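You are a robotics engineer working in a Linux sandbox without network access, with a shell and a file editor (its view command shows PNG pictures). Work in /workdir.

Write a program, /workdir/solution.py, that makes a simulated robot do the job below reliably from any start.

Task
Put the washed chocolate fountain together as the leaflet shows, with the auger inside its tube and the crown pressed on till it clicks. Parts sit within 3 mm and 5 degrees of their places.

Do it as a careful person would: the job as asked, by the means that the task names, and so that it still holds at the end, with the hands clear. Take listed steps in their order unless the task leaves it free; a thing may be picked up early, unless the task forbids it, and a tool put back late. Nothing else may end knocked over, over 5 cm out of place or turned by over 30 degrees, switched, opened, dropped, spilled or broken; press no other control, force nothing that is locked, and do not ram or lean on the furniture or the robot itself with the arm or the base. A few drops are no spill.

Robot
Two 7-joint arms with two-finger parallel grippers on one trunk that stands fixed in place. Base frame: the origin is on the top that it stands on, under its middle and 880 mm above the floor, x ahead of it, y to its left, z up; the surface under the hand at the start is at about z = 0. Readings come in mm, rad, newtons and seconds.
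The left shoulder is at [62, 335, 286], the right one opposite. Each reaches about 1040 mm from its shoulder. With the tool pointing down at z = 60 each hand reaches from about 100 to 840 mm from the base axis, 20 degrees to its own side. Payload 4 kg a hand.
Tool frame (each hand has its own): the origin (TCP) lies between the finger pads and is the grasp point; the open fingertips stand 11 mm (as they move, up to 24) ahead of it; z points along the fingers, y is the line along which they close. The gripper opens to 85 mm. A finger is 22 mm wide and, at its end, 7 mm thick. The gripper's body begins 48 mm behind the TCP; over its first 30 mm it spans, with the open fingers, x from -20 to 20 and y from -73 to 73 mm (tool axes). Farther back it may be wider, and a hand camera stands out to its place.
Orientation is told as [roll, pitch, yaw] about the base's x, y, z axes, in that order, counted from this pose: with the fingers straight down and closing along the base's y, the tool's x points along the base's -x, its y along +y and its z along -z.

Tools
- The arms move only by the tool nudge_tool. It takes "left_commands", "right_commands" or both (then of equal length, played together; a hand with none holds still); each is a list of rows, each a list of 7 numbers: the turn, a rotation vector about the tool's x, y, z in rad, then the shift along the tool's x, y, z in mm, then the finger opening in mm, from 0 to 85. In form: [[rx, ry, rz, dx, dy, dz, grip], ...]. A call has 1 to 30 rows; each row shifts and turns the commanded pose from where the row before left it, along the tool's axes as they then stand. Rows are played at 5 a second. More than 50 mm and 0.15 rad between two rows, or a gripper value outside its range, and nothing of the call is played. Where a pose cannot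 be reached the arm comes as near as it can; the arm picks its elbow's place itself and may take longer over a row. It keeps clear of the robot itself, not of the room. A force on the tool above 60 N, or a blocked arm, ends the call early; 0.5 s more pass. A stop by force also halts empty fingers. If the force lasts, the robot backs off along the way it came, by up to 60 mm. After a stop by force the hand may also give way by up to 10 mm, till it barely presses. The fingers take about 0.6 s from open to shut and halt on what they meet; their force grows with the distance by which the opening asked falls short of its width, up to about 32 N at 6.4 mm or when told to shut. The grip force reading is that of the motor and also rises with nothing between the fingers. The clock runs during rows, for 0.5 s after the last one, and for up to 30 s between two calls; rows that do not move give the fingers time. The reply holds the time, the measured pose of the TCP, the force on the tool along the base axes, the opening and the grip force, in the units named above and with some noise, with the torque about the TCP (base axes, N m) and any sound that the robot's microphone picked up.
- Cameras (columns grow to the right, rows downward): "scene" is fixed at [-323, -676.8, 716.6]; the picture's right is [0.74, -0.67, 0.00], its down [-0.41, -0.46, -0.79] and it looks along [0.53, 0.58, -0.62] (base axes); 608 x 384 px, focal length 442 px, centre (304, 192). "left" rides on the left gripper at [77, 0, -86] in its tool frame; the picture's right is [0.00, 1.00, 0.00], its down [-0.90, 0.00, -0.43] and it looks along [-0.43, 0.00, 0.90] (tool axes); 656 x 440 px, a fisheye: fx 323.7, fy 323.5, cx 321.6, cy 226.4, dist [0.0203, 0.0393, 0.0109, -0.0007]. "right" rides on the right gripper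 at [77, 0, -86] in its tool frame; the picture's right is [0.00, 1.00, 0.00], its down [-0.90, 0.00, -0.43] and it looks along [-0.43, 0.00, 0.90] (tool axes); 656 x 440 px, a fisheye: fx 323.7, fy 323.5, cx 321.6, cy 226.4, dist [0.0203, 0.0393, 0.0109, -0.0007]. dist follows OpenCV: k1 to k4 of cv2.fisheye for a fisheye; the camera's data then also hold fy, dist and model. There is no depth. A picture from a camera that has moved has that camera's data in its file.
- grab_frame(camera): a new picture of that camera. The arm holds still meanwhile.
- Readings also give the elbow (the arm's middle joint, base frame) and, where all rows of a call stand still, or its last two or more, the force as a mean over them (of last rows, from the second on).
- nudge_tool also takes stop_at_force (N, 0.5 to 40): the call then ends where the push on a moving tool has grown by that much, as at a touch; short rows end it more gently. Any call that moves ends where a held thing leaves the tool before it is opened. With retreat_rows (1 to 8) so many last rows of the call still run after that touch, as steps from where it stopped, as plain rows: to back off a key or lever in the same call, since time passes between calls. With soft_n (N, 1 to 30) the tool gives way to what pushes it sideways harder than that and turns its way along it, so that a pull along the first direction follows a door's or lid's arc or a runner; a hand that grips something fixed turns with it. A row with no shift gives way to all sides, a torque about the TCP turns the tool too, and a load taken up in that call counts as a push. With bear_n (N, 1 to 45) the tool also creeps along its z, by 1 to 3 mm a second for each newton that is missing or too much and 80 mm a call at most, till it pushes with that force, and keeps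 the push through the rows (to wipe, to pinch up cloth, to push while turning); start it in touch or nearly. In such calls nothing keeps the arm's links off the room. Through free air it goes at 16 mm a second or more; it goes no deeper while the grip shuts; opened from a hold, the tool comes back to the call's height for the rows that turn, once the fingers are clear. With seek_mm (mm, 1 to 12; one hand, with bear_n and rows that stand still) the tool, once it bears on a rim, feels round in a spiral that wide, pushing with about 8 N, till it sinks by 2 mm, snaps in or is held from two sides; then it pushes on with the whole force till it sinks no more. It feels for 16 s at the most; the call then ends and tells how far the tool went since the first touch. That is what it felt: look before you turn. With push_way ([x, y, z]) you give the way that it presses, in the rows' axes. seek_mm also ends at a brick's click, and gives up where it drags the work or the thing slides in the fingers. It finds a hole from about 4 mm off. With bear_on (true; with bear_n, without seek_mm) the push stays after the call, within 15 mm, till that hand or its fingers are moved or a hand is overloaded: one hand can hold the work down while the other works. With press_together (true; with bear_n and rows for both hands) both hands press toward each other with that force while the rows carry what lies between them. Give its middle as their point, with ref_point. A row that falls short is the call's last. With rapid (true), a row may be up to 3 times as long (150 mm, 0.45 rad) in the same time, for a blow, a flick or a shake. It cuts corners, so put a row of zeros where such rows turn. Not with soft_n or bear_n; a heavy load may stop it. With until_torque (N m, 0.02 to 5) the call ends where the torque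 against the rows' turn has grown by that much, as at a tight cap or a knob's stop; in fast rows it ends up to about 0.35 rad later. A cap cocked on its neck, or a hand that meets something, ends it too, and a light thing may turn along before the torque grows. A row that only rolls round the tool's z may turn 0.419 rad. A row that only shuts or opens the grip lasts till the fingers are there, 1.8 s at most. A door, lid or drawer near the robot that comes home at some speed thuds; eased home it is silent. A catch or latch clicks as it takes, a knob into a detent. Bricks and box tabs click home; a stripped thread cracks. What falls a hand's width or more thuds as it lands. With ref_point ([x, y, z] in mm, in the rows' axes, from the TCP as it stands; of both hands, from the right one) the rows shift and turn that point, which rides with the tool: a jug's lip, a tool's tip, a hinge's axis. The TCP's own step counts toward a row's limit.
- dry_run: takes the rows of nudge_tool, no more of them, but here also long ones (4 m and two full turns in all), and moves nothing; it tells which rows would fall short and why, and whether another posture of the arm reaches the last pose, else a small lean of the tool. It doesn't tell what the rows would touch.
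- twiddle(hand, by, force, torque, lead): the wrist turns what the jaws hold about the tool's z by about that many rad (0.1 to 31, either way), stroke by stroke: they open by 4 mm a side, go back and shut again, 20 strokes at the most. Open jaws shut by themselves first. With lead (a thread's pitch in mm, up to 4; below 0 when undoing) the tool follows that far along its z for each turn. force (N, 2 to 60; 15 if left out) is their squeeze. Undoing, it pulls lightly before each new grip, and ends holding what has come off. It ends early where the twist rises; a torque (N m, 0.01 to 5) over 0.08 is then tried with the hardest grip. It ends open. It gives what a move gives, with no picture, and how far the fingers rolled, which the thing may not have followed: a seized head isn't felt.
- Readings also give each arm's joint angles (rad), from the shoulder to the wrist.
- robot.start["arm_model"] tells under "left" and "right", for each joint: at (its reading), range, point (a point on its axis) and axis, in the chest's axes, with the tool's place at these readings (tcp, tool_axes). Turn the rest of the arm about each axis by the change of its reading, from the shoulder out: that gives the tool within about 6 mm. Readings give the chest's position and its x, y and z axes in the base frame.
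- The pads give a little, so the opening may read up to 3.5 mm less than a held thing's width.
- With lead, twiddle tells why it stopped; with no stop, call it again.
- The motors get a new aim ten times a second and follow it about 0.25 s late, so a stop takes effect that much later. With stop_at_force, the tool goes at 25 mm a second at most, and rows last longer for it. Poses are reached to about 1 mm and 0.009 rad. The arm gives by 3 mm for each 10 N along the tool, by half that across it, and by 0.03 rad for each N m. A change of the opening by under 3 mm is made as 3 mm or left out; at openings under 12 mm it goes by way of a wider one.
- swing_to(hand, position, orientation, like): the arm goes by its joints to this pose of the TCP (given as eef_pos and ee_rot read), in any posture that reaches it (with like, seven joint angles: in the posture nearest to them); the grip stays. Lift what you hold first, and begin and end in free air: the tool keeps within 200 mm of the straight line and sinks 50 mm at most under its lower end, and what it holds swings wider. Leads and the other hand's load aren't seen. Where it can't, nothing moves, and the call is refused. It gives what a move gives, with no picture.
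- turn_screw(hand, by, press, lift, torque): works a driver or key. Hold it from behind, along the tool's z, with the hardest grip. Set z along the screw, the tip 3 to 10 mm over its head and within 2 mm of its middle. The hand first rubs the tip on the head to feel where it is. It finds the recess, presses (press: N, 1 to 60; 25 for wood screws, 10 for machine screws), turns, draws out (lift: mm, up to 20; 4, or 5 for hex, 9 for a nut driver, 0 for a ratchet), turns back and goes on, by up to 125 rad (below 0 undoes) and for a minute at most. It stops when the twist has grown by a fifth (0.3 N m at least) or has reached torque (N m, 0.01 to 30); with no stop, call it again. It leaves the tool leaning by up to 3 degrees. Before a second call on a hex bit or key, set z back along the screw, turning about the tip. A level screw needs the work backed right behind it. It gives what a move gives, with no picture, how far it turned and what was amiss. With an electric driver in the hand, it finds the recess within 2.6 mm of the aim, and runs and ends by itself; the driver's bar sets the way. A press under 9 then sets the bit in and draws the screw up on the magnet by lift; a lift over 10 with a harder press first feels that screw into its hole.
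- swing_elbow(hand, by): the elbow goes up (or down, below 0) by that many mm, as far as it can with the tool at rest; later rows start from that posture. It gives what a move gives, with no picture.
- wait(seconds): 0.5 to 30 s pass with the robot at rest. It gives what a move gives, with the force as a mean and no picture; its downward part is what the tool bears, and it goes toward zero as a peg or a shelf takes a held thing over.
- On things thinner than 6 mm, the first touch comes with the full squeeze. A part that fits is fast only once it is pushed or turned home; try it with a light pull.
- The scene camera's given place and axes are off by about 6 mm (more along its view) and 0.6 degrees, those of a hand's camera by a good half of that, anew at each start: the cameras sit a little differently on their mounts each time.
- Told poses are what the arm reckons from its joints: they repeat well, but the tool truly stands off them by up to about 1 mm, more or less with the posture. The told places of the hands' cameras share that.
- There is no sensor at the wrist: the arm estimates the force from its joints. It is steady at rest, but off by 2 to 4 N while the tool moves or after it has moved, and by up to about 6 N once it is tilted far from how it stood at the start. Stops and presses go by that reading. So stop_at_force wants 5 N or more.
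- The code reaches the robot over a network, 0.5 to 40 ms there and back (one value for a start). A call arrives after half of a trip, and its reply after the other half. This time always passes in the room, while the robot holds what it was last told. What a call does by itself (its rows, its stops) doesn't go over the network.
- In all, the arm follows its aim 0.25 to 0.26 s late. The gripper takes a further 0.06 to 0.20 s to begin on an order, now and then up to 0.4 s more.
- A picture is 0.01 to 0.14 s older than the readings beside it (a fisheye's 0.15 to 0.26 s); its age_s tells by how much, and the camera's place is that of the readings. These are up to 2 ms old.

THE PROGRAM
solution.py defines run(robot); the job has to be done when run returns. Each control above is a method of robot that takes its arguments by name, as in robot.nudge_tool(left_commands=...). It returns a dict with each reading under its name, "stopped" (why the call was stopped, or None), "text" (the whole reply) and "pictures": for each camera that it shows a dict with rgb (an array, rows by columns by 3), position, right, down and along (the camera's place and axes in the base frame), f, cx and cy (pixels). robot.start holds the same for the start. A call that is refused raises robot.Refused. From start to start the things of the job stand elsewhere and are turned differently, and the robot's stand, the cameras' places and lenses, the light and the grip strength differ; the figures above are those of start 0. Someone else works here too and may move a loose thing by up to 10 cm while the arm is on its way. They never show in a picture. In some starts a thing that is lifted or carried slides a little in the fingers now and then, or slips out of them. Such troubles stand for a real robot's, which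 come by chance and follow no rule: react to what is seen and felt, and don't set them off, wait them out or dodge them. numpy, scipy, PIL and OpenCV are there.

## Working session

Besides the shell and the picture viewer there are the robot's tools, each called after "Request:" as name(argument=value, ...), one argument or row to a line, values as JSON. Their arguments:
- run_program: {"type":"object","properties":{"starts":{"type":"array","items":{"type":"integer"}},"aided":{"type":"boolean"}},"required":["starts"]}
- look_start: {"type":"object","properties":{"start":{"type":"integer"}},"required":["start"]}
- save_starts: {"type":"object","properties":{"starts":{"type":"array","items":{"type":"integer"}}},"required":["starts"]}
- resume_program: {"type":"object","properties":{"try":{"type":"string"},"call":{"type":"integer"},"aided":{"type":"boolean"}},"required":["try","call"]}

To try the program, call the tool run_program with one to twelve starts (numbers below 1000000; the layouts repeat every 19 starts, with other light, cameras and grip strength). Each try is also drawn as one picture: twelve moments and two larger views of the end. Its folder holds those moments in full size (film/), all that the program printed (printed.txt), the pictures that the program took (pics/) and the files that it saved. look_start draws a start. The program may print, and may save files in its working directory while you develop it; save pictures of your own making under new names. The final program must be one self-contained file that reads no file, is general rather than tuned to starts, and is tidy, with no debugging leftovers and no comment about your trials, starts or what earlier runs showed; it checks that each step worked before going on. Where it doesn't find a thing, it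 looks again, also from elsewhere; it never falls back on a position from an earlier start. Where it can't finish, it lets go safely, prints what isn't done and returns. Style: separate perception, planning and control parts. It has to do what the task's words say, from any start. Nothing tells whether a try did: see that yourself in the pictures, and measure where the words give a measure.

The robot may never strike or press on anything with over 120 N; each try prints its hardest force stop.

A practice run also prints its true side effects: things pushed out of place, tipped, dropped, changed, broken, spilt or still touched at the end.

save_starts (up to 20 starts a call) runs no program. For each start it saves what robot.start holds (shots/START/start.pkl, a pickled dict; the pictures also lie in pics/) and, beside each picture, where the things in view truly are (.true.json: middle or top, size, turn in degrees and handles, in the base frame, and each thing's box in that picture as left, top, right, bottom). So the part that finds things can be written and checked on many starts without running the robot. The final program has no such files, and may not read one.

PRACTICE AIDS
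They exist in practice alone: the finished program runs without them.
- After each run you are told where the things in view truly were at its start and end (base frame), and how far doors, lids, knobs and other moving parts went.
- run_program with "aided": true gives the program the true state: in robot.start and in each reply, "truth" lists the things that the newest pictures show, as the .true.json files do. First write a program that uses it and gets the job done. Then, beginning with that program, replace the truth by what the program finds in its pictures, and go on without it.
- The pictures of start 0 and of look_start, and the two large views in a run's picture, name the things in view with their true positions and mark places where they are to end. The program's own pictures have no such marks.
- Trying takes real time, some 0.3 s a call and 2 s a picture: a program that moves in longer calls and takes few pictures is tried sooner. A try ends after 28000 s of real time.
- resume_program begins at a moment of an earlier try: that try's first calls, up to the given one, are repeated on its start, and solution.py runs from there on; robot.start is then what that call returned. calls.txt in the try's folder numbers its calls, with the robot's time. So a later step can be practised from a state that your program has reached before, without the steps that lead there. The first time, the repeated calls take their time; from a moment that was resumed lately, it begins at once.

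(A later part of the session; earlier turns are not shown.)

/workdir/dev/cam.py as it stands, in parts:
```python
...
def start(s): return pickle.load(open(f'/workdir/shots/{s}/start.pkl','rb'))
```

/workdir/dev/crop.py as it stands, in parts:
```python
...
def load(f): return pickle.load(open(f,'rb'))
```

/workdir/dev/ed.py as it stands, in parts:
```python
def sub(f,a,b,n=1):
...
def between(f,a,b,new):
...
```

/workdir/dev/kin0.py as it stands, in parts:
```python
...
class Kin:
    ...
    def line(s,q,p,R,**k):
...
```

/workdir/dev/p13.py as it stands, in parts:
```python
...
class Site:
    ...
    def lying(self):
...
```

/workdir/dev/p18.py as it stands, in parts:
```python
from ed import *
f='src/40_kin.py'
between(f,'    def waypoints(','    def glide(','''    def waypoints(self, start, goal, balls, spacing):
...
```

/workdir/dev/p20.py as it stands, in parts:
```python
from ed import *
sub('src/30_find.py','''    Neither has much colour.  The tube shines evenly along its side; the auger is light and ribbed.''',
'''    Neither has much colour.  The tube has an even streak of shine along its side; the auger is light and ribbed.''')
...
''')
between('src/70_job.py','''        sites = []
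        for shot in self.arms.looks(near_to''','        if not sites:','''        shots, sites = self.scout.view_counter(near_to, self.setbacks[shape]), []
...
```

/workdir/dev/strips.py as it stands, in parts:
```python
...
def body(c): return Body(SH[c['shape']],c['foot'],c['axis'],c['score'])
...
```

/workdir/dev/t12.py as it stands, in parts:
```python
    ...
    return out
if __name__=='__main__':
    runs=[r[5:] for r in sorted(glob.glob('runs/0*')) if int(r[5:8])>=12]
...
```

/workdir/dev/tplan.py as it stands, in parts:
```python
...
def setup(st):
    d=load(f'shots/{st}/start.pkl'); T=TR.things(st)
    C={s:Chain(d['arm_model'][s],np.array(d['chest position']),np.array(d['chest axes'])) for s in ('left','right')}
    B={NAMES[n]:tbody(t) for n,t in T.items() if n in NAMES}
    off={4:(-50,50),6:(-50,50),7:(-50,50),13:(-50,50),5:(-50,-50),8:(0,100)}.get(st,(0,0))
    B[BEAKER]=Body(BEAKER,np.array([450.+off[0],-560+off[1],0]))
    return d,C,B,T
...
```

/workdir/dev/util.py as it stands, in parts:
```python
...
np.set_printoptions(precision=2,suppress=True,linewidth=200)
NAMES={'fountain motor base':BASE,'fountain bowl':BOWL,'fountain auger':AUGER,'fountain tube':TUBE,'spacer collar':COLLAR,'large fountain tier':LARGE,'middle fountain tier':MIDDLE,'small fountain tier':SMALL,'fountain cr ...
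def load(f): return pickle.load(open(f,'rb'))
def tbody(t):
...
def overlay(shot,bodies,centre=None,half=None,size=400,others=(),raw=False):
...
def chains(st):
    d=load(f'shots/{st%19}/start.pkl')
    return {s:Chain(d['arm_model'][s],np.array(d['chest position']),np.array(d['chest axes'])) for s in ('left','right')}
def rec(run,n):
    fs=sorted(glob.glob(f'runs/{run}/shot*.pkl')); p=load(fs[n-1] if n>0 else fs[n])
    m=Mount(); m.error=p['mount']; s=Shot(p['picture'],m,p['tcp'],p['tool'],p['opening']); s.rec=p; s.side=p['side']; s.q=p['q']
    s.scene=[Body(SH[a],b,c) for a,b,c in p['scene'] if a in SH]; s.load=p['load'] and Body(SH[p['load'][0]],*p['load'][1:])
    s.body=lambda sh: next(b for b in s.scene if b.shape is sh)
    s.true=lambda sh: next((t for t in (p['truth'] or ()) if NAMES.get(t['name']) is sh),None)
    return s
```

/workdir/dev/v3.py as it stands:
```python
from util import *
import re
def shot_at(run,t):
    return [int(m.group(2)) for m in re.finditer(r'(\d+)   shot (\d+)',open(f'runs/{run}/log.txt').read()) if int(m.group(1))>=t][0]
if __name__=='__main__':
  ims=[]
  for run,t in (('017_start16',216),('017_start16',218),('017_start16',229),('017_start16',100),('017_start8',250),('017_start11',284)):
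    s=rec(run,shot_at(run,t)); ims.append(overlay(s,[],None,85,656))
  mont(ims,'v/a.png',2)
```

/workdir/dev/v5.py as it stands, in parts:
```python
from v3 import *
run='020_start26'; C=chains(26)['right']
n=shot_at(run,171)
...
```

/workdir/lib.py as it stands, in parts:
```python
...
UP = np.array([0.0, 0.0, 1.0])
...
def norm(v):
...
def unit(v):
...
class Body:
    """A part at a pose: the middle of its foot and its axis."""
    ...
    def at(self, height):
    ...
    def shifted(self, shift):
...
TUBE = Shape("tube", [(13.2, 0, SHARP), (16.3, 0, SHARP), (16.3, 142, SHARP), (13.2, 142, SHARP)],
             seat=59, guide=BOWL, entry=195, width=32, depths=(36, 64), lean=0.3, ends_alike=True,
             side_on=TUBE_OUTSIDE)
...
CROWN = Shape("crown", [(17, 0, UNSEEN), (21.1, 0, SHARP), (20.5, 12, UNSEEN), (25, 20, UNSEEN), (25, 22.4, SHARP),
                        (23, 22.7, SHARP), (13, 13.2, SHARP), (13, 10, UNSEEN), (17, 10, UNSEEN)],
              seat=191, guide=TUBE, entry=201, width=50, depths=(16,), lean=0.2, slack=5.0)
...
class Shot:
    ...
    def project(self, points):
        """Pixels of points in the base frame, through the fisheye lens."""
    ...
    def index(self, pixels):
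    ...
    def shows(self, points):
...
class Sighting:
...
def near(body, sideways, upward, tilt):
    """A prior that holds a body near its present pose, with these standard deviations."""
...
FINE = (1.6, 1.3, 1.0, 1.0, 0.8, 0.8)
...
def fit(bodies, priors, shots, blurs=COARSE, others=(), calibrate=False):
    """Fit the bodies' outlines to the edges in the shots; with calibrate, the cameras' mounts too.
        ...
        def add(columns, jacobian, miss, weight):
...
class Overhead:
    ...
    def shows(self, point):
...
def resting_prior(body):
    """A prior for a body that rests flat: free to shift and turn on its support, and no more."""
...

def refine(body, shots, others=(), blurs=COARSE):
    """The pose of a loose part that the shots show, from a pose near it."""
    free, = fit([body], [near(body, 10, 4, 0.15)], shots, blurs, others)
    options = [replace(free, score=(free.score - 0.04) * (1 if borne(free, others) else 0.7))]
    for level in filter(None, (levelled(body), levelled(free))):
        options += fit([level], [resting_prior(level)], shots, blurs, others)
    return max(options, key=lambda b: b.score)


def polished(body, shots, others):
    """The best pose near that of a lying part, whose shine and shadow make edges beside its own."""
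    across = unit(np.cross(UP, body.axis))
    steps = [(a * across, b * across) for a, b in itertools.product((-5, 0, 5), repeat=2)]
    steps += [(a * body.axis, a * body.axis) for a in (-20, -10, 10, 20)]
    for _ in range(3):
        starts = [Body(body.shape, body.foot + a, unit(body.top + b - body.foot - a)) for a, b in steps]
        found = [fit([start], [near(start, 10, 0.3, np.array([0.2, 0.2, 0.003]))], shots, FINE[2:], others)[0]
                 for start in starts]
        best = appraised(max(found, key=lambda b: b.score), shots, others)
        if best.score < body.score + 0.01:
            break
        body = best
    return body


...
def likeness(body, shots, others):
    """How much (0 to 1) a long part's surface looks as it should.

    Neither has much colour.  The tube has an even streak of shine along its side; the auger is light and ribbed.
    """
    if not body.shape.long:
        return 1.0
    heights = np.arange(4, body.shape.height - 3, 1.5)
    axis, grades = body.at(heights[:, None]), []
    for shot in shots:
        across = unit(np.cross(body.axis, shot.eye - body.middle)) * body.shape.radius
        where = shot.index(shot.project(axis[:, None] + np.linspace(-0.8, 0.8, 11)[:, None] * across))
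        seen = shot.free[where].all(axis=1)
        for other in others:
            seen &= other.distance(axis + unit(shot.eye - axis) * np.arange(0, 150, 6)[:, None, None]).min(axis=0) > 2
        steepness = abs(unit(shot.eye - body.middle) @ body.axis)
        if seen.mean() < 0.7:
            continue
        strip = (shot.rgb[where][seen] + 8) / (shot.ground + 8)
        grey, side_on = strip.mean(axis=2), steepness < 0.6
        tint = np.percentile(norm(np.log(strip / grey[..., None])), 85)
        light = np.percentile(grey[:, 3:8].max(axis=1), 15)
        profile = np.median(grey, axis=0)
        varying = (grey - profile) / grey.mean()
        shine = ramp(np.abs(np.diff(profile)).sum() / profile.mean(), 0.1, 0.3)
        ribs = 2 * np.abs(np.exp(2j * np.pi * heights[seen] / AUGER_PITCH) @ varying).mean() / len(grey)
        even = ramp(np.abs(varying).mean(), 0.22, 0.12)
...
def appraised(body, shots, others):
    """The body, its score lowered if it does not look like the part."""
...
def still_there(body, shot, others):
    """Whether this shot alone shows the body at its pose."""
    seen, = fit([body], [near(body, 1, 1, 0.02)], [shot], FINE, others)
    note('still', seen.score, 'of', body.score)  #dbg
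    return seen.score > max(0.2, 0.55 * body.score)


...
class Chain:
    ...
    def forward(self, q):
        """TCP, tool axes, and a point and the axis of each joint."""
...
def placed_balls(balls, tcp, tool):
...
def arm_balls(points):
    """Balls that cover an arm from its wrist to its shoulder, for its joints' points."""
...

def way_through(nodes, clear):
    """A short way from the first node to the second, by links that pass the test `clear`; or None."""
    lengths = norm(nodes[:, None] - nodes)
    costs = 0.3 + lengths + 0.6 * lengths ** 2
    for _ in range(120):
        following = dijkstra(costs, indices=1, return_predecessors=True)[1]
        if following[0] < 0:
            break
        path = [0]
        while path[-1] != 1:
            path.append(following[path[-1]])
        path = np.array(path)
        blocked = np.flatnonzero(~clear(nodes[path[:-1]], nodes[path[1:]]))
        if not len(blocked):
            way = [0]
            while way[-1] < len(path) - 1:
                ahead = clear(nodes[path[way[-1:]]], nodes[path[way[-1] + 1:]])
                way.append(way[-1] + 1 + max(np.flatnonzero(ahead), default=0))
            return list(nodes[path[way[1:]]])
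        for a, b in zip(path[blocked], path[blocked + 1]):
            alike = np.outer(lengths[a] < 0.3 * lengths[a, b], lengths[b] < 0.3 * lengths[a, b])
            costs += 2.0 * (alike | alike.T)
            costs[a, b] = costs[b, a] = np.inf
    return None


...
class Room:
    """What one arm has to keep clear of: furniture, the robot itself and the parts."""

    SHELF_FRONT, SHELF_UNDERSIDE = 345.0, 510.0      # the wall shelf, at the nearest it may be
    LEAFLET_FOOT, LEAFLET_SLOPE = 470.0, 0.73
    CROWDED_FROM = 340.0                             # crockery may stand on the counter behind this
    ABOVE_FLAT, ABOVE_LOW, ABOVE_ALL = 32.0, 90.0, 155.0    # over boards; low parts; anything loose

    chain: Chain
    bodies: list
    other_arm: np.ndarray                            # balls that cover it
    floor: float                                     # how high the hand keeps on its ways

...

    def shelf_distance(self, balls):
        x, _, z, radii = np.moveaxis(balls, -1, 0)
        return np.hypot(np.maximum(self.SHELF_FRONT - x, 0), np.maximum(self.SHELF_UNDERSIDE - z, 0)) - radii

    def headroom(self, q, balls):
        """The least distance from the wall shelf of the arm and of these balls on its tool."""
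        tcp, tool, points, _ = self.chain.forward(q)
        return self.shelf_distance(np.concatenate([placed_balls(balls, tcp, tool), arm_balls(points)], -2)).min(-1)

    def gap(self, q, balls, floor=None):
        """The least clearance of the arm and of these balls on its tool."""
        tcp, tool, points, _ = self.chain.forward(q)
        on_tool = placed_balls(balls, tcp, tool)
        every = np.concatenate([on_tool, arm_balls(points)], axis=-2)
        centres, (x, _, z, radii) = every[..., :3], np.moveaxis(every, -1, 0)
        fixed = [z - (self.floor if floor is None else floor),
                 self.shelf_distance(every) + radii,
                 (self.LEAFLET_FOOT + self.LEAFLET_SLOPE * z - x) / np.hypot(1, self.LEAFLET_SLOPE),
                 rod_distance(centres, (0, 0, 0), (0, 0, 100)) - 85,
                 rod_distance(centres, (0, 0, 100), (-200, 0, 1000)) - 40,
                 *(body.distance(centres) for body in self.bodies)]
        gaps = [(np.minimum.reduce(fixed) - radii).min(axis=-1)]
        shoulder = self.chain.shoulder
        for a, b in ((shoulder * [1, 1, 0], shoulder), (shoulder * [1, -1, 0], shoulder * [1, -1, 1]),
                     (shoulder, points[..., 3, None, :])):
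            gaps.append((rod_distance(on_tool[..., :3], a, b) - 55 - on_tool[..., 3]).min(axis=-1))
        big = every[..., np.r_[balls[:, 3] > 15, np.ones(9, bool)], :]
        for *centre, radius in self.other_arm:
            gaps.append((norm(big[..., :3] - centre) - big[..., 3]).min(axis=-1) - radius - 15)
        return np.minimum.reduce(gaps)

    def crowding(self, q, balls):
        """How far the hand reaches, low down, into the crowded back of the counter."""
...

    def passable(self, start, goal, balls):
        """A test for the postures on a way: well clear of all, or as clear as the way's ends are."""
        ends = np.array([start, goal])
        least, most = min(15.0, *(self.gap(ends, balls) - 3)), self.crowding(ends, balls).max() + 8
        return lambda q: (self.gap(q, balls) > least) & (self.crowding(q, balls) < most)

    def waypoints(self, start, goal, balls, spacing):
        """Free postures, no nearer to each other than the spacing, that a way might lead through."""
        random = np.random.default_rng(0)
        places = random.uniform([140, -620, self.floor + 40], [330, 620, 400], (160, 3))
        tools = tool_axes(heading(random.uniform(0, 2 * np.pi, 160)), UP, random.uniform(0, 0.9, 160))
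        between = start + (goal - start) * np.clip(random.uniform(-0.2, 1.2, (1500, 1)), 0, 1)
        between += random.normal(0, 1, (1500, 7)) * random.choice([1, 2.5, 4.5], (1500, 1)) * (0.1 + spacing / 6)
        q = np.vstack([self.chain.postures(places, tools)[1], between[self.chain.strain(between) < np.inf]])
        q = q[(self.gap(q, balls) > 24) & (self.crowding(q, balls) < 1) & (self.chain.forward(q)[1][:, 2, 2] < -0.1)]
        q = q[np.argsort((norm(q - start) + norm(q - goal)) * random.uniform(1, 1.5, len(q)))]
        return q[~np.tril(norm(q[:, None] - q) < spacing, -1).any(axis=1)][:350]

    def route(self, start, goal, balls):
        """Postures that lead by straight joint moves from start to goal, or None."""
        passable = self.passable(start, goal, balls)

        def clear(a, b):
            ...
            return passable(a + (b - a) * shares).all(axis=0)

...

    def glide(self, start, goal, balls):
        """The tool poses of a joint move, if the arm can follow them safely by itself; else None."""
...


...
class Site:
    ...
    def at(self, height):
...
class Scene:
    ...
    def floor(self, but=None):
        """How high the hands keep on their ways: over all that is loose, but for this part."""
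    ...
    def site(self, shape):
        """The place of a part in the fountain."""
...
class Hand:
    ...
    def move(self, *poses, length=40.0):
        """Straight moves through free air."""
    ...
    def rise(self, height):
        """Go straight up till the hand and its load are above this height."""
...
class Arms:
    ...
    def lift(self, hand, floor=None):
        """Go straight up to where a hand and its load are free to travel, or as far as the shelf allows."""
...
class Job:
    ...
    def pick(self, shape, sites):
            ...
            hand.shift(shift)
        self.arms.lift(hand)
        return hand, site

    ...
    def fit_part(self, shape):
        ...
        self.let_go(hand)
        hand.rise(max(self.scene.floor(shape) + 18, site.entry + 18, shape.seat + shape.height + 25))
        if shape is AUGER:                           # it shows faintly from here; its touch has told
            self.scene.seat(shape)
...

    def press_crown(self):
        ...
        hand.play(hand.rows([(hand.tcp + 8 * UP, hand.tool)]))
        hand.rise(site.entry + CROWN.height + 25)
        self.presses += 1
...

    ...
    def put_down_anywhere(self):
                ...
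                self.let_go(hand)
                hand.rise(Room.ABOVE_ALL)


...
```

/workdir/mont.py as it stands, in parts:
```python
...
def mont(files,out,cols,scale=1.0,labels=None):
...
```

View /workdir/v/a.png

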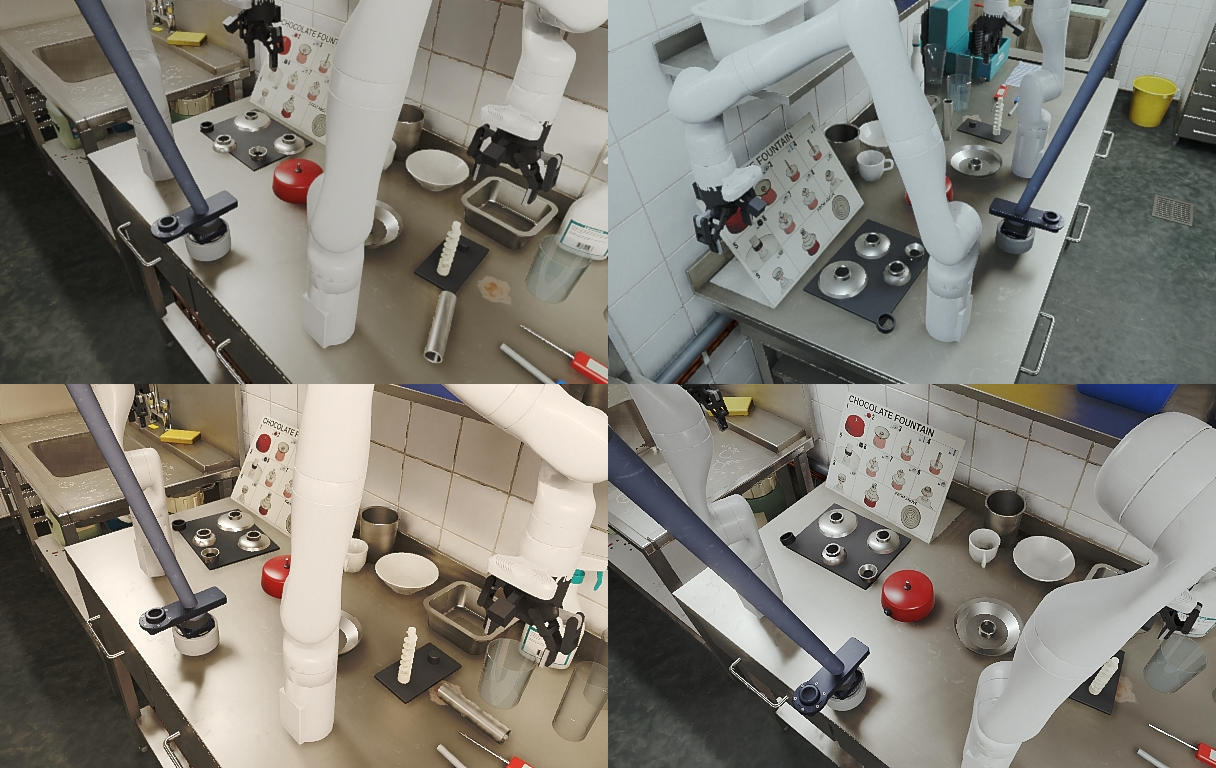

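```bash
cd /workdir; python3 - <<'E'
import json,glob,collections,numpy as np,pickle
D=collections.defaultdict(list)
for f in glob.glob('shots/*/pics/*.true.json'):
    d=json.load(open(f)); d=d if isinstance(d,list) else d.get('things',d)
    for t in d: D[t['name']].append(t)
for f in glob.glob('runs/020_*/shot*.pkl')[::3]:
    if 'start26' in f: continue
    for t in pickle.load(open(f,'rb'))['truth'] or (): D[t['name']].append(t)
for n,L in D.items():
    if 'fountain' in n and 'leaf' not in n or 'button' in n: continue
    c=np.array([t['centre'] for t in L if 'centre' in t])
    if len(c): print(n,len(L),c.min(0),c.max(0),L[0].get('size'),L[0].get('foot_top_z'))
E
```

```text
spacer collar 209 [179. -69.  15.] [347. 491. 231.] [42.0, 42.0, 20.0] [8.0, 28.0]
beaker 148 [ 400. -610.   55.] [ 457. -478.   55.] [90.0, 90.0, 110.0] [0.0, 110.0]
small shallow steel pan 58 [ 510. -450.   33.] [ 560. -300.   33.] [156.0, 142.0, 65.0] [0.0, 65.0]
spray bottle 47 [ 570. -610.  135.] [ 620. -460.  135.] [111.0, 58.0, 270.0] [0.0, 270.0]
highball glass 118 [ 430. -740.   73.] [ 480. -590.   73.] [64.0, 64.0, 145.0] [0.0, 145.0]
chocolate fountain leaflet 87 [526. 250. 133.] [580. 398. 133.] [420.0, 193.0, 265.0] [0.0, 265.0]
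spray bottle trigger 21 [ 583. -644.  225.] [ 633. -494.  225.] None None
probe thermometer 121 [ 273. -723.    9.] [ 327. -573.    9.] [205.0, 34.0, 18.0] [0.0, 18.0]
hardness meter 116 [ 197. -723.    9.] [ 247. -573.    9.] [205.0, 34.0, 18.0] [0.0, 18.0]
coffee cup 99 [468. -97.  33.] [518.  53.  33.] [112.0, 84.0, 66.0] [0.0, 66.0]
cutlery pot 62 [575. -90.  65.] [625.  60.  65.] [106.0, 106.0, 130.0] [0.0, 130.0]
soup bowl 47 [ 525. -245.   28.] [575. -95.  28.] [160.0, 160.0, 55.0] [0.0, 55.0]
wiping cloth 1 [ 231. -871.    1.] [ 231. -871.    1.] None None
fork drawer 23 [  46.  193. -143.] [  96.  343. -143.] None None
spoon drawer 13 [  46. -300. -143.] [  96. -150. -143.] None None
```

```bash
cd /workdir; cat > dev/v6.py <<'E'
from util import *
ims=[]
for st in range(19):
    p=load(f'shots/{st}/start.pkl')['pictures']['scene']
    if p['position'][1]<0: continue
    R=np.column_stack([p[k] for k in ('right','down','along')]); e=np.array(p['position'])
    pr=lambda P: (lambda c: np.array([p['cx'],p['cy']])+p['f']*c[:2]/c[2])((np.array(P,float)-e)@R)
    c=pr([400,-950,150]); k=4; u0=c-[60,50]
    im=cv2.warpAffine(np.ascontiguousarray(p['rgb'][...,::-1]),np.array([[k,0,-u0[0]*k],[0,k,-u0[1]*k]]),(480,440),flags=cv2.INTER_CUBIC)
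    L=lambda a,b,col: cv2.line(im,tuple(((pr(a)-u0)*k).astype(int).tolist()),tuple(((pr(b)-u0)*k).astype(int).tolist()),col,1)
    for y in (-800,-900,-1000,-1100): L([200,y,0],[500,y,0],(0,0,255) if y==-900 else (0,255,255))
    for x in (200,300,400,500): L([x,-800,0],[x,-1100,0],(0,255,255))
    L([400,-900,0],[400,-900,300],(255,0,255)); L([300,-900,300],[500,-900,300],(255,0,255))
    cv2.putText(im,str(st),(5,20),0,.7,(0,0,255),2); ims.append(im)
mont(ims[:6],'v/a.png',3)
E
python3 dev/v6.py
```

```text
(no output)
```

View /workdir/v/a.png

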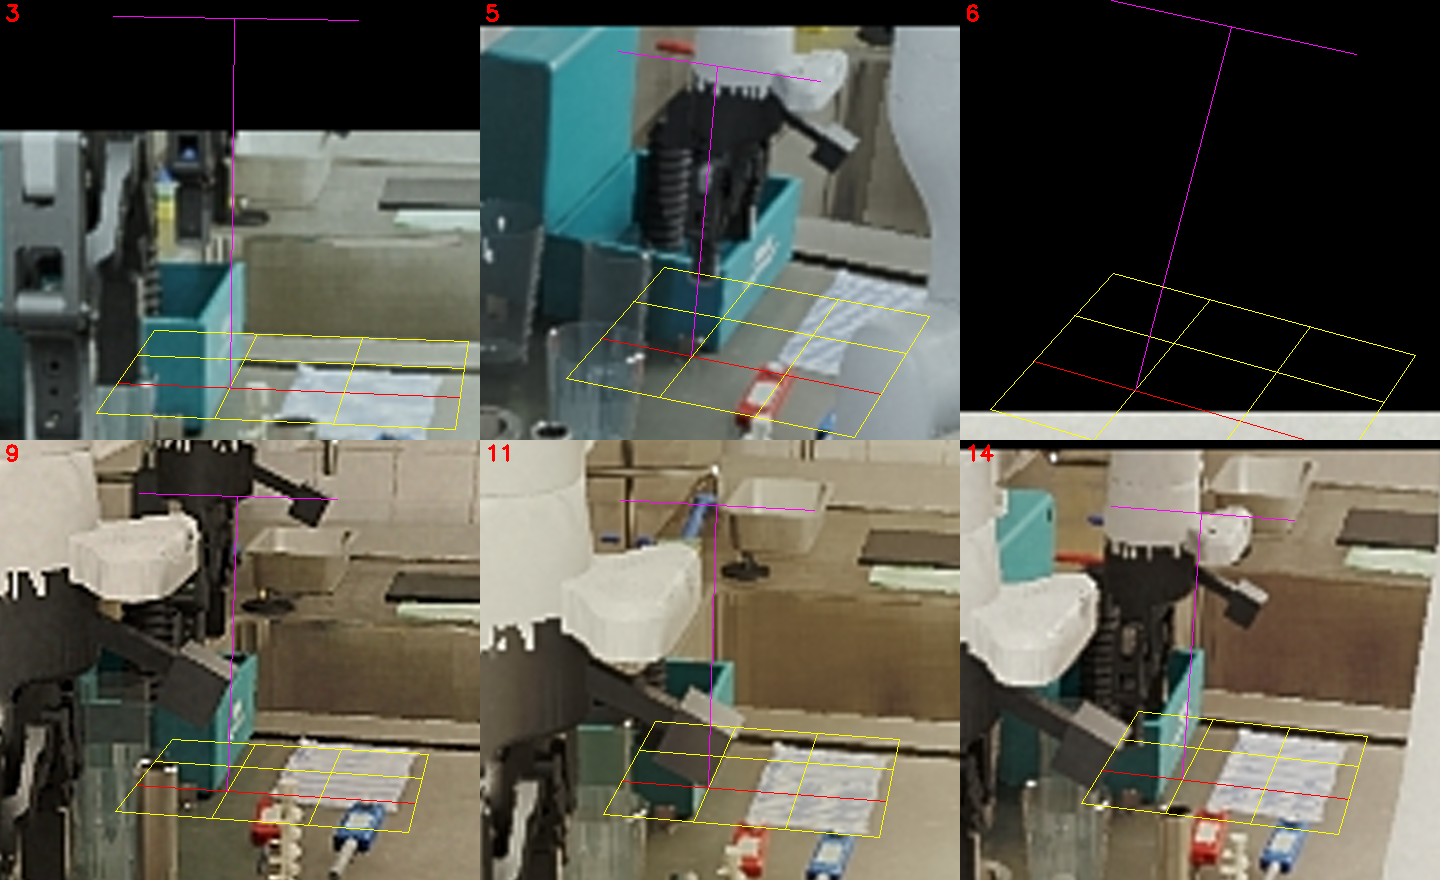

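```bash
cd /workdir; for s in 20 21 27; do echo == $s; grep -E "TROUBLE|!|MOVED|SET DOWN|SEARCH|closer|PICK (tube|auger)|spots" runs/020_start$s/log.txt | grep -v "heard: snap" | cut -c1-170; done; grep -B7 "tube is not where" runs/020_start27/log.txt | cut -c1-170
```

```text
== 20
138 PICK auger right cost 2.22 lean 0.20 depth 38 toward [0.5,0.9,0.0]   
192 PICK tube left cost 2.60 lean 0.60 depth 36 toward [0.9,-0.4,0.0]   
391   ! ['stopped in row 5 (left hand): the held thing left the tool; the commanded pose is now the measured one']
391 TROUBLE the small tier slipped out of the left hand
394 SEARCH small tier <sma 0.00 [280.4,290.2,122.6] t0.3 err[-5.6,-1.8,99.6]>
== 21
134 PICK auger right cost 4.04 lean 0.85 depth 38 toward [0.3,1.0,0.0]   
202 PICK tube left cost 1.87 lean 0.60 depth 36 toward [0.8,-0.6,0.0]   
309 TROUBLE the large tier slipped out of the left hand
312 SEARCH large tier <lar 0.49 [338.9,14.4,123.2] t0.1 err[-0.1,0.4,9.2]>
== 27
115   closer <tub 0.37 [379.8,-431.3,16.3] t90.0 err[13.8,4.7,0.3] T90>
145   MOVED fountain bowl [346.0, -95.0, 16.0] [326.0, -89.0, 16.0] T 0 0
145   MOVED fountain bowl [326.0, -89.0, 16.0] [286.0, -78.0, 16.0] T 0 0
145 TROUBLE the bowl is not where it was
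147   MOVED fountain bowl [286.0, -78.0, 16.0] [264.0, -73.0, 16.0] T 0 0
147 SEARCH bowl <bow 0.60 [347.1,-93.6,16.1] t0.0 err[83.1,-20.6,0.1]>
220 PICK auger left cost 1.39 lean 0.20 depth 38 toward [0.5,-0.9,0.0]   
233   ! ['heard: thud', 'stopped in row 6 (left hand): the held thing left the tool; the commanded pose is now the measured one']
233 TROUBLE the auger slipped out of the left hand
235 SEARCH auger <aug 0.52 [254.7,-281.9,178.9] t3.7 err[-1.3,-55.9,163.9] T94>
277   closer <aug 0.45 [258.0,-225.9,16.7] t93.2 err[2.0,0.1,1.7] T94>
282 spots 11.90 [290.0,-60.0,0.0] [320.0,-195.0,0.0] [290.0,-480.0,0.0] [335.0,-90.0,0.0]
282 spots 65.00
289 PICK auger right cost 2.52 lean 1.05 depth 38 toward [0.0,-0.1,-1.0]   
320 SET DOWN <aug 0.00 [289.9,-60.8,67.5] t0.0 err[0.9,0.2,-0.5] T1>
332 PICK auger right cost 1.22 lean 0.20 depth 38 toward [1.0,0.3,0.0]   
359 spots 16.30 [290.0,-180.0,0.0] [320.0,-135.0,0.0] [230.0,-165.0,0.0] [275.0,-240.0,0.0]
359 spots 65.00 [290.0,-165.0,0.0] [290.0,-105.0,0.0] [335.0,-135.0,0.0]
387 PICK tube left cost 7.09 lean -1.30 depth 36 toward [0.2,0.1,-1.0] foot  lay
389 TROUBLE the tube is not where it was
392 SEARCH tube <tub 0.36 [376.2,-432.0,16.3] t90.0 err[10.2,4.0,0.3] T90>
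440   closer <tub 0.33 [368.1,-436.2,16.3] t90.0 err[2.1,-0.2,0.3] T90>
448 spots 16.30 [290.0,-180.0,0.0] [275.0,-240.0,0.0] [230.0,-180.0,0.0] [335.0,-150.0,0.0]
448 spots 65.00 [290.0,-180.0,0.0] [320.0,-135.0,0.0] [170.0,-465.0,0.0]
467 PICK tube right cost 6.62 lean 1.30 depth 85 toward [0.2,0.1,-1.0]   
501 SET DOWN <tub 0.00 [289.6,-179.4,71.0] t0.0 err[0.6,1.6,0.0] T1>
517 PICK tube right cost 1.59 lean 0.40 depth 36 toward [0.3,-1.0,0.0]   
387   travel left #0 1.52 rad 13.4s tcp [309.3,-367.1,158.1] q [1.4,1.0,0.3,0.7,0.0,1.2,-0.1] qerr 0.14
387 PICK tube left cost 7.09 lean -1.30 depth 36 toward [0.2,0.1,-1.0] foot  lay
388   shot 42 left wall 578
388 seen <tub 0.36 [376.2,-432.0,16.3] t90.0 err[10.2,4.0,0.3] T90> [-3.6,-0.7,0.0]
388 still 0.36 of 0.36
389   shot 43 left wall 581
389 seen <tub 0.22 [375.0,-432.4,16.3] t90.0 err[9.0,3.6,0.3] T90> [-1.2,-0.4,0.0]
389 TROUBLE the tube is not where it was
```

```bash
cd /workdir; export OMP_NUM_THREADS=1; cat > dev/v7.py <<'E'
from v3 import *
run='020_start27'; ims=[]
ns=[shot_at(run,60),shot_at(run,60)+1,42,43,shot_at(run,467),shot_at(run,467)+1]
for n in ns:
    s=rec(run,n); b=tbody(s.true(TUBE)); 
    f,=fit([b],[resting_prior(b)],[s],FINE)
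    ims.append(overlay(s,[b],b.middle,100,440)); print(n,f.score,f.middle-b.middle,likeness(f,[s],[]))
mont(ims,'v/a.png',3)
E
python3 dev/v7.py
```

```text
11 0.37128731870776505 [ 1.47 -1.25 -0.  ] 1.0
12 0.2035652300566556 [ 1.2  -0.62 -0.  ] 1.0
42 0.17347357236004965 [ 1.03 -0.67 -0.  ] 1.0
43 0.500993873519131 [ 0.13 -0.83  0.11] 1.0
49 0.5261655080862746 [ 1.44 -0.07 -0.  ] 1.0
50 0.31139873977475385 [ 0.53 -0.3   0.04] 1.0
```

View /workdir/v/a.png

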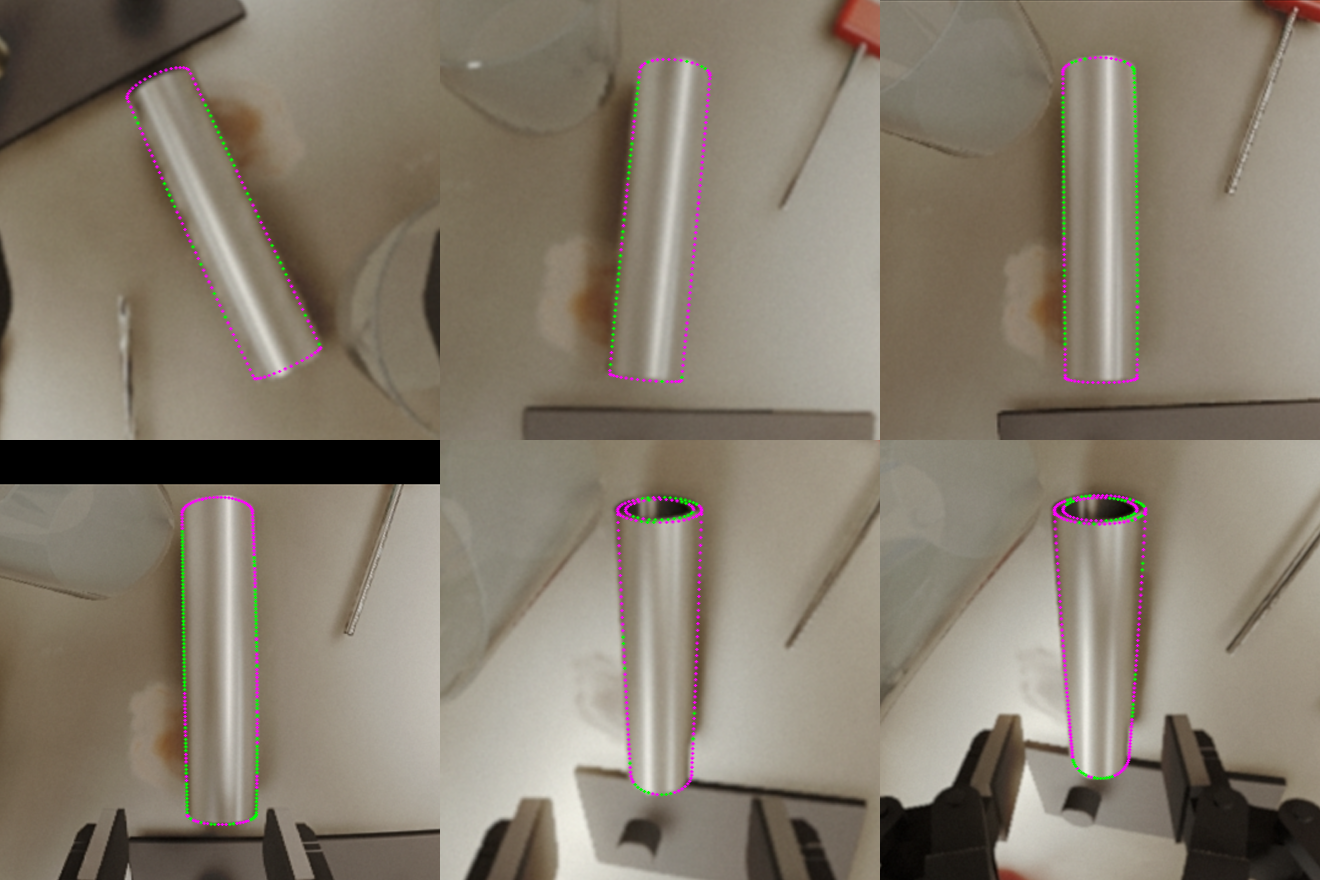

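```bash
cd /workdir; export OMP_NUM_THREADS=1; cat > dev/t13.py <<'E'
from util import *
from multiprocessing import Pool
import os
def side_view(body, shot, heights):
    across = unit(np.cross(body.axis, shot.eye - body.middle))
    u = np.linspace(-0.8, 0.8, 11)[:, None]
    ring = body.shape.radius * (u * across + np.sqrt(1 - u * u) * np.cross(across, body.axis))
    pixels = shot.project(body.at(heights[:, None])[:, None] + ring)
    return (cv2.remap(shot.rgb, pixels.astype(np.float32), None, cv2.INTER_LINEAR) + 8) / (shot.ground + 8), shot.free[shot.index(pixels)].all(axis=1)
def ends(body,shot,R=24,W=8):
    H=int(body.shape.height); heights=np.arange(-R-W,H+R+W)+0.5
    col,seen=side_view(body,shot,heights); g=np.log(col.mean(axis=2))
    # change of the cross profile over each height, against the streak
    bend=g[:,:-4]-2*g[:,2:-2]+g[:,4:]
    out=[]
    for end,sgn in ((R+W,1),(R+W+H,-1)):
        ref=np.median(bend[end+sgn*np.arange(R-6,R+14)],axis=0)
        s=np.clip(bend@ref/(ref@ref+0.003),0,1)
        k=end+np.arange(-R,R+1)
        ins=k[:,None]+sgn*(np.arange(W)+0.5)-0.5; ous=k[:,None]-sgn*(np.arange(W)+0.5)-0.5
        ins,ous=ins.astype(int),ous.astype(int)
        out.append((s[ins].mean(1)-s[ous].mean(1))*(seen[ins]&seen[ous]).all(1))
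    return np.array(out)
def collect(run):
    out=[]; fs=sorted(glob.glob(f'runs/{run}/shot*.pkl')); seen=set()
    for n in range(1,len(fs)+1):
        p=load(fs[n-1]); t=next((t for t in p['truth'] or () if t['name']=='fountain tube'),None)
        if not t or p['load'] or t['centre'][2]>40 or t['centre'][2]<0 or not 87<t['tilt']<93 or n<11: continue
        key=tuple(np.round(p['tcp']/30))
        if key in seen: continue
        seen.add(key); s=rec(run,n); b=tbody(t)
        if not s.shows(b.middle) or norm(s.eye-b.middle)>480: continue
        out.append((run,n))
    return out
def one(a):
    s=rec(*a); b=tbody(s.true(TUBE)); f,=fit([b],[resting_prior(b)],[s],FINE); r=np.random.default_rng(a[1])
    d=r.uniform(-14,14); c=b.shifted(b.axis*d+np.cross(b.axis,UP)*r.uniform(-3,3)); e=ends(c,s); t=e.sum(0)
    return a,f.score,abs(unit(s.eye-b.middle)@b.axis),norm(s.eye-b.middle),t.argmax()-24+d,t.max(),e[:,t.argmax()]
if __name__=='__main__':
  with Pool(2) as p:
    if not os.path.exists('v/lying.pkl'):
        pickle.dump(sum(p.map(collect,[r[5:] for r in sorted(glob.glob('runs/0*')) if int(r[5:8])>=12 and r[5:]!='020_start26']),[]),open('v/lying.pkl','wb'))
    R=p.map(one,load('v/lying.pkl'))
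  a=np.array([r[1:6] for r in R]); print(len(a),'score',np.percentile(a[:,0],[0,5,25,50]))
  for lo,hi in ((0,.3),(.3,.6),(.6,1)):
    m=(a[:,1]>=lo)&(a[:,1]<hi); print(lo,m.sum(),'err',np.percentile(abs(a[m,3]),[50,75,90,100]),'peak',np.percentile(a[m,4],[0,10,50]))
  for r in R:
    if abs(r[4])>4 and r[5]>0.7: print(r[0],np.array(r[1:6]),r[6])
E
python3 dev/t13.py | tail -30
```

```text
122 score [0.1  0.21 0.37 0.44]
0 57 err [ 0.95  1.46  2.01 24.57] peak [0.   0.87 1.63]
0.3 42 err [ 1.2   1.76  3.09 16.13] peak [0.   0.76 1.32]
0.6 23 err [ 1.5   3.12  6.12 27.77] peak [0.53 0.73 1.14]
('016_start11', 54) [  0.21   0.8  292.66 -27.77   0.78] [0.03 0.75]
('016_start8', 42) [  0.48   0.79 359.35  -4.33   0.77] [ 0.77 -0.  ]
('019_start8', 44) [  0.43   0.97 463.48  -6.57   0.8 ] [0.63 0.16]
```

```bash
cd /workdir; export OMP_NUM_THREADS=1; ls v/*.pkl; cat > dev/p21.py <<'E'
from ed import *
F='src/30_find.py'
sub(F,'''def refine(body, shots''','''def side_view(body, shot, heights):
    """The colours across a long part's side at these heights, against the counter's; and which of them show."""
    across, out = unit(np.cross(body.axis, shot.eye - body.middle)), np.linspace(-0.8, 0.8, 11)[:, None]
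    arc = body.shape.radius * (out * across + np.sqrt(1 - out ** 2) * np.cross(across, body.axis))
    pixels = shot.project(body.at(heights[:, None, None]) + arc)
    colours = cv2.remap(shot.rgb, pixels.astype(np.float32), None, cv2.INTER_LINEAR)
    return (colours + 8) / (shot.ground + 8), shot.free[shot.index(pixels)].all(axis=1)


def on_streak(body, shots):
    """A lying tube is faint on steel but for its streak of shine: slide it onto that, and let it count."""
    if body.shape is not TUBE or body.tilt < 1:
        return body
    slides, clearness = np.arange(-24, 25), []
    inward = np.arange(-32, 40) + 0.5
    for shot, (end, way) in itertools.product(shots, ((0, 1), (TUBE.height, -1))):
        colours, seen = side_view(body, shot, end + way * inward)
        grey = np.log(colours.mean(axis=2))
        bends = grey[:, :-4] - 2 * grey[:, 2:-2] + grey[:, 4:]
        streak = np.median(bends[-20:], axis=0)
        present = np.clip(bends @ streak / (streak @ streak + 0.003), 0, 1)
        onset = np.convolve(present, np.repeat([1, -1], 8) / 8, "valid") * (np.convolve(~seen, [1] * 16, "valid") == 0)
        if seen.mean() > 0.5:
            clearness.append(onset[:len(slides)][::way])
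    clearness = np.sum(clearness, axis=0) / max(len(clearness), 2)
    if clearness.max() < 0.35:
        return body
    return replace(body.shifted(slides[clearness.argmax()] * body.axis), score=body.score + 0.18 * clearness.max())


def refine(body, shots''')
sub(F,'''    return max(options, key=lambda b: b.score)


def polished''','''    return on_streak(max(options, key=lambda b: b.score), shots)


def polished''')
sub(F,'best = appraised(max(found, key=lambda b: b.score), shots, others)','best = appraised(on_streak(max(found, key=lambda b: b.score), shots), shots, others)')
between(F,'''        across = unit(np.cross(body.axis, shot.eye - body.middle)) * body.shape.radius''','''        for other in others:
            seen &=''','''        colours, seen = side_view(body, shot, heights)
''')
sub(F,"strip = (shot.rgb[where][seen] + 8) / (shot.ground + 8)","strip = colours[seen]")
sub(F,'''    seen, = fit([body], [near(body, 1, 1, 0.02)], [shot], FINE, others)
''','''    seen = on_streak(fit([body], [near(body, 1, 1, 0.02)], [shot], FINE, others)[0], [shot])
''')
sub(F,'return seen.score > max(0.2, 0.55 * body.score)','return seen.score > max(0.2, 0.55 * body.score) and norm(seen.middle - body.middle) < 8')
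K='src/40_kin.py'
sub(K,'''    SHELF_FRONT, SHELF_UNDERSIDE = 345.0, 510.0      # the wall shelf, at the nearest it may be
''','''    # Boxes, by two corners, as near as they may be: the wall shelf, and tall things at the back and far right.
    SHELF = np.array([[345, -np.inf, 510], [np.inf, np.inf, np.inf]])
    TALL = np.array([[[515, -np.inf, 0], [np.inf, -300, 280]], [[375, -np.inf, 0], [np.inf, -790, 310]]])
''')
between(K,'    def shelf_distance(','    def gap(','''    def headroom(self, q, balls):
        """The least distance from the wall shelf of the arm and of these balls on its tool."""
        tcp, tool, points, _ = self.chain.forward(q)
        every = np.concatenate([placed_balls(balls, tcp, tool), arm_balls(points)], axis=-2)
        return (box_distance(every[..., :3], *self.SHELF) - every[..., 3]).min(axis=-1)

''')
sub(K,'''                 self.shelf_distance(every) + radii,
''','''                 *(box_distance(centres, *box) for box in (self.SHELF, *self.TALL)),
''')
sub(K,'''def way_through(''','''def box_distance(points, low, high):
    return norm(points - np.clip(points, low, high))


def way_through(''')
between(K,'    def passable(','    def waypoints(','''    def passable(self, start, goal, balls, haste=10.0):
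        """A test for the postures on a way: well clear of all, but for a stretch from an end that is not.

        There the clearance has to grow by `haste` mm for each rad that the joints move.
        """
        ends = np.array([start, goal])
        gaps, crowdings = self.gap(ends, balls) - 3, self.crowding(ends, balls) + 8

        def test(q):
            gained = haste * np.maximum(norm(q[..., None, :] - ends) - 0.3, 0)
            least = np.minimum((gaps + gained).min(axis=-1), 15)
            most = np.maximum((crowdings - 2 * gained).max(axis=-1), 8)
            return (self.gap(q, balls) > least) & (self.crowding(q, balls) < most)
        return test

''')
between(K,'''        passable = self.passable(start, goal, balls)
''','    def glide(','''        def clear(passable, a, b):
            shares = np.linspace(0, 1, 3 + int(np.abs(b - a).sum(axis=-1).max() / 0.2))[1:-1, None, None]
            return passable(a + (b - a) * shares).all(axis=0)

        for spacing, haste in ((0.25, 40.0), (0.45, 20.0), (0.7, 10.0)):
            test = partial(clear, self.passable(start, goal, balls, haste))
            if test(start[None], goal[None])[0]:
                return [goal]
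            way = way_through(np.vstack([start, goal, self.waypoints(start, goal, balls, spacing)]), test)
            if way:
                return way
        return None

''')
J='src/70_job.py'
sub(J,'''        hand.rise(max(self.scene.floor(shape) + 18, site.entry + 18, shape.seat + shape.height + 25))
''','''        self.arms.lift(hand, max(self.scene.floor(shape), site.entry, shape.seat + shape.height + 7))
''')
sub(J,'hand.rise(site.entry + CROWN.height + 25)','self.arms.lift(hand, site.entry + CROWN.height + 7)')
sub(J,'hand.rise(Room.ABOVE_ALL)','self.arms.lift(hand)')
E
cp lib.py v/lib_old.py; cd dev; python3 p21.py; cd ..; ./build.sh; python3 dev/undef.py; cat dev/troute.py | head -30; cat > dev/t14.py <<'E'
from util import *
from multiprocessing import Pool
def one(a):
    s=rec(*a); b=tbody(s.true(TUBE)); r=np.random.default_rng(a[1]); n=np.cross(b.axis,UP)
    c=Body(TUBE,b.foot+b.axis*r.uniform(-8,8)+n*r.uniform(-3,3),unit(b.axis+n*r.uniform(-.03,.03)))
    f=refine(c,[s]); e=f.middle-b.middle
    return f.score,abs(e@b.axis),abs(e@n),abs(e[2]),likeness(f,[s],[]),still_there(f,s,[])
if __name__=='__main__':
  with Pool(2) as p: a=np.array(p.map(one,load('v/lying.pkl')))
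  print(np.percentile(a,[0,3,10,50,90,97,100],axis=0), a[:,5].mean())
E
python3 dev/t14.py
```

```text
v/cands_0.pkl
v/cands_1.pkl
v/feats.pkl
v/lying.pkl
undefined set()
unused ['sc', 'w']
long [2183, 2197, 2206, 2213, 2231, 2237]
from util import *
from multiprocessing import Pool
C=chains(16); d=load('shots/16/start.pkl'); s=rec('018_start16',16)
qr=plan_parking(Room(C['right'],[],[],155),np.array(d['right_joint angles']),hand_balls(85))[0]
tcp,tool,p,_=C['right'].forward(qr); b=placed_balls(hand_balls(85),tcp,tool); oth=np.vstack([b[b[:,3]>15],arm_balls(p)])
room=Room(C['left'],s.scene,oth,155.); balls=hand_balls(60)
def rq(r):
    while 1:
        if r.random()<0.25: G=plan_parking(room,r.uniform(-2,2,7),balls)
        else: G=plan_view(room,r.uniform(-2,2,7),balls,np.array([r.uniform(180,420),r.uniform(-450,520),0]),r.choice([290,400]),r.uniform(-3,3),r.choice([.1,.3,.6]))
        if len(G): return G[0]
def one(k):
    r=np.random.default_rng(k); a,g=rq(r),rq(r); t=time.time(); w=room.route(a,g,balls)
    return (len(w),norm(np.diff([a]+w,axis=0)).sum()/norm(g-a),time.time()-t) if w else (0,np.nan,time.time()-t)
with Pool(2) as p: R=np.array(p.map(one,range(160)))
print('fail',np.flatnonzero(R[:,0]==0),'hops',np.bincount(R[:,0].astype(int)),'stretch',np.nanmean(R[R[:,0]>1,1]),'time',R[:,2].mean(),R[:,2].max())
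[[ 0.21  0.01  0.02  0.06  0.5   0.  ]
 [ 0.32  0.06  0.1   0.25  0.5   1.  ]
 [ 0.39  0.12  0.23  0.29  0.5   1.  ]
 [ 0.55  0.91  1.17  0.3   1.    1.  ]
 [ 0.69  2.66  3.21  0.7   1.    1.  ]
 [ 0.78  4.43  6.87  0.72  1.    1.  ]
 [ 0.85 20.12  8.3   2.42  1.    1.  ]] 0.9836065573770492
```

```bash
cd /workdir; export OMP_NUM_THREADS=1; python3 dev/troute.py; (timeout 500 python3 dev/t4.py 0 2 > v/t4a.txt 2>&1 &  timeout 500 python3 dev/t4.py 1 2 > v/t4b.txt 2>&1; wait); cut -c1-150 v/t4a.txt v/t4b.txt
```

```text
fail [91 92] hops [ 2 46 42 49 14  6  1] stretch 1.1448276124860037 time 0.22806134670972825 3.961702823638916
010_start0 1: tube* **0.74(e3) 0.22 0.19 | auger **0.50 0.10 0.09 | 8s
010_start2 1: tube **0.59 0.10 0.09 | auger **0.30 0.10 0.09 | 23s
010_start4 1: tube* **0.62 0.15 0.14 | auger **0.47 0.15 0.11 | 26s
010_start6 1: tube **0.58 0.21 0.13 | auger **0.47 0.11 0.09 | 20s
010_start8 1: tube* **0.57 0.20 0.13 | auger **0.44 0.12 0.11 | 36s
010_start10 1: tube **0.57 0.28 0.15 | auger **0.59 0.17 0.10 | 2s
009_start12 1: tube* **0.56 0.30 0.20 | auger **0.37 0.11 0.10 | 32s
010_start14 1: tube **0.50 0.24 0.17 | auger **0.43 0.10 0.09 | 19s
016_start8 1: tube* **0.50 0.28 0.22 | auger **0.34 0.20 0.16 | 44s
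016_start8 13: tube* 0.24 0.15 0.09 | auger 0.21(e30) 0.15 0.12 | 5s
016_start10 1: tube **0.59 0.24 0.12 | auger **0.61 0.16 0.06 | 3s
016_start11 1: tube* **0.60 0.24 0.19 | auger **0.40 0.14(e17) 0.10 | 33s
016_start11 57: tube* **0.57 0.25(e37) 0.10 | auger **0.34 0.11 0.09 | 5s
016_start11 62: tube* **0.59 0.27 0.18 | auger **0.42 0.09 0.07 | 6s
016_start12 1: tube* **0.55 0.22 0.22 | auger **0.53 0.10 0.09 | 22s
016_start12 27: tube 0.20 0.12 0.07 | auger* **0.48 0.09 | 7s
016_start12 33: tube **0.58 0.14 0.13 | auger* **0.35 0.13 0.12 | 4s
016_start12 40: tube **0.69(e3) 0.20(e33) 0.13 | auger* 0.34 0.30 0.16 | 3s
012_start4 1: tube* **0.69 0.24 0.24 | auger **0.39 0.16 0.13 | 31s/workdir/dev/troute.py:14: RuntimeWarning: invalid value encountered in scalar divide
  return (len(w),norm(np.diff([a]+w,axis=0)).sum()/norm(g-a),time.time()-t) if w else (0,np.nan,time.time()-t)
```

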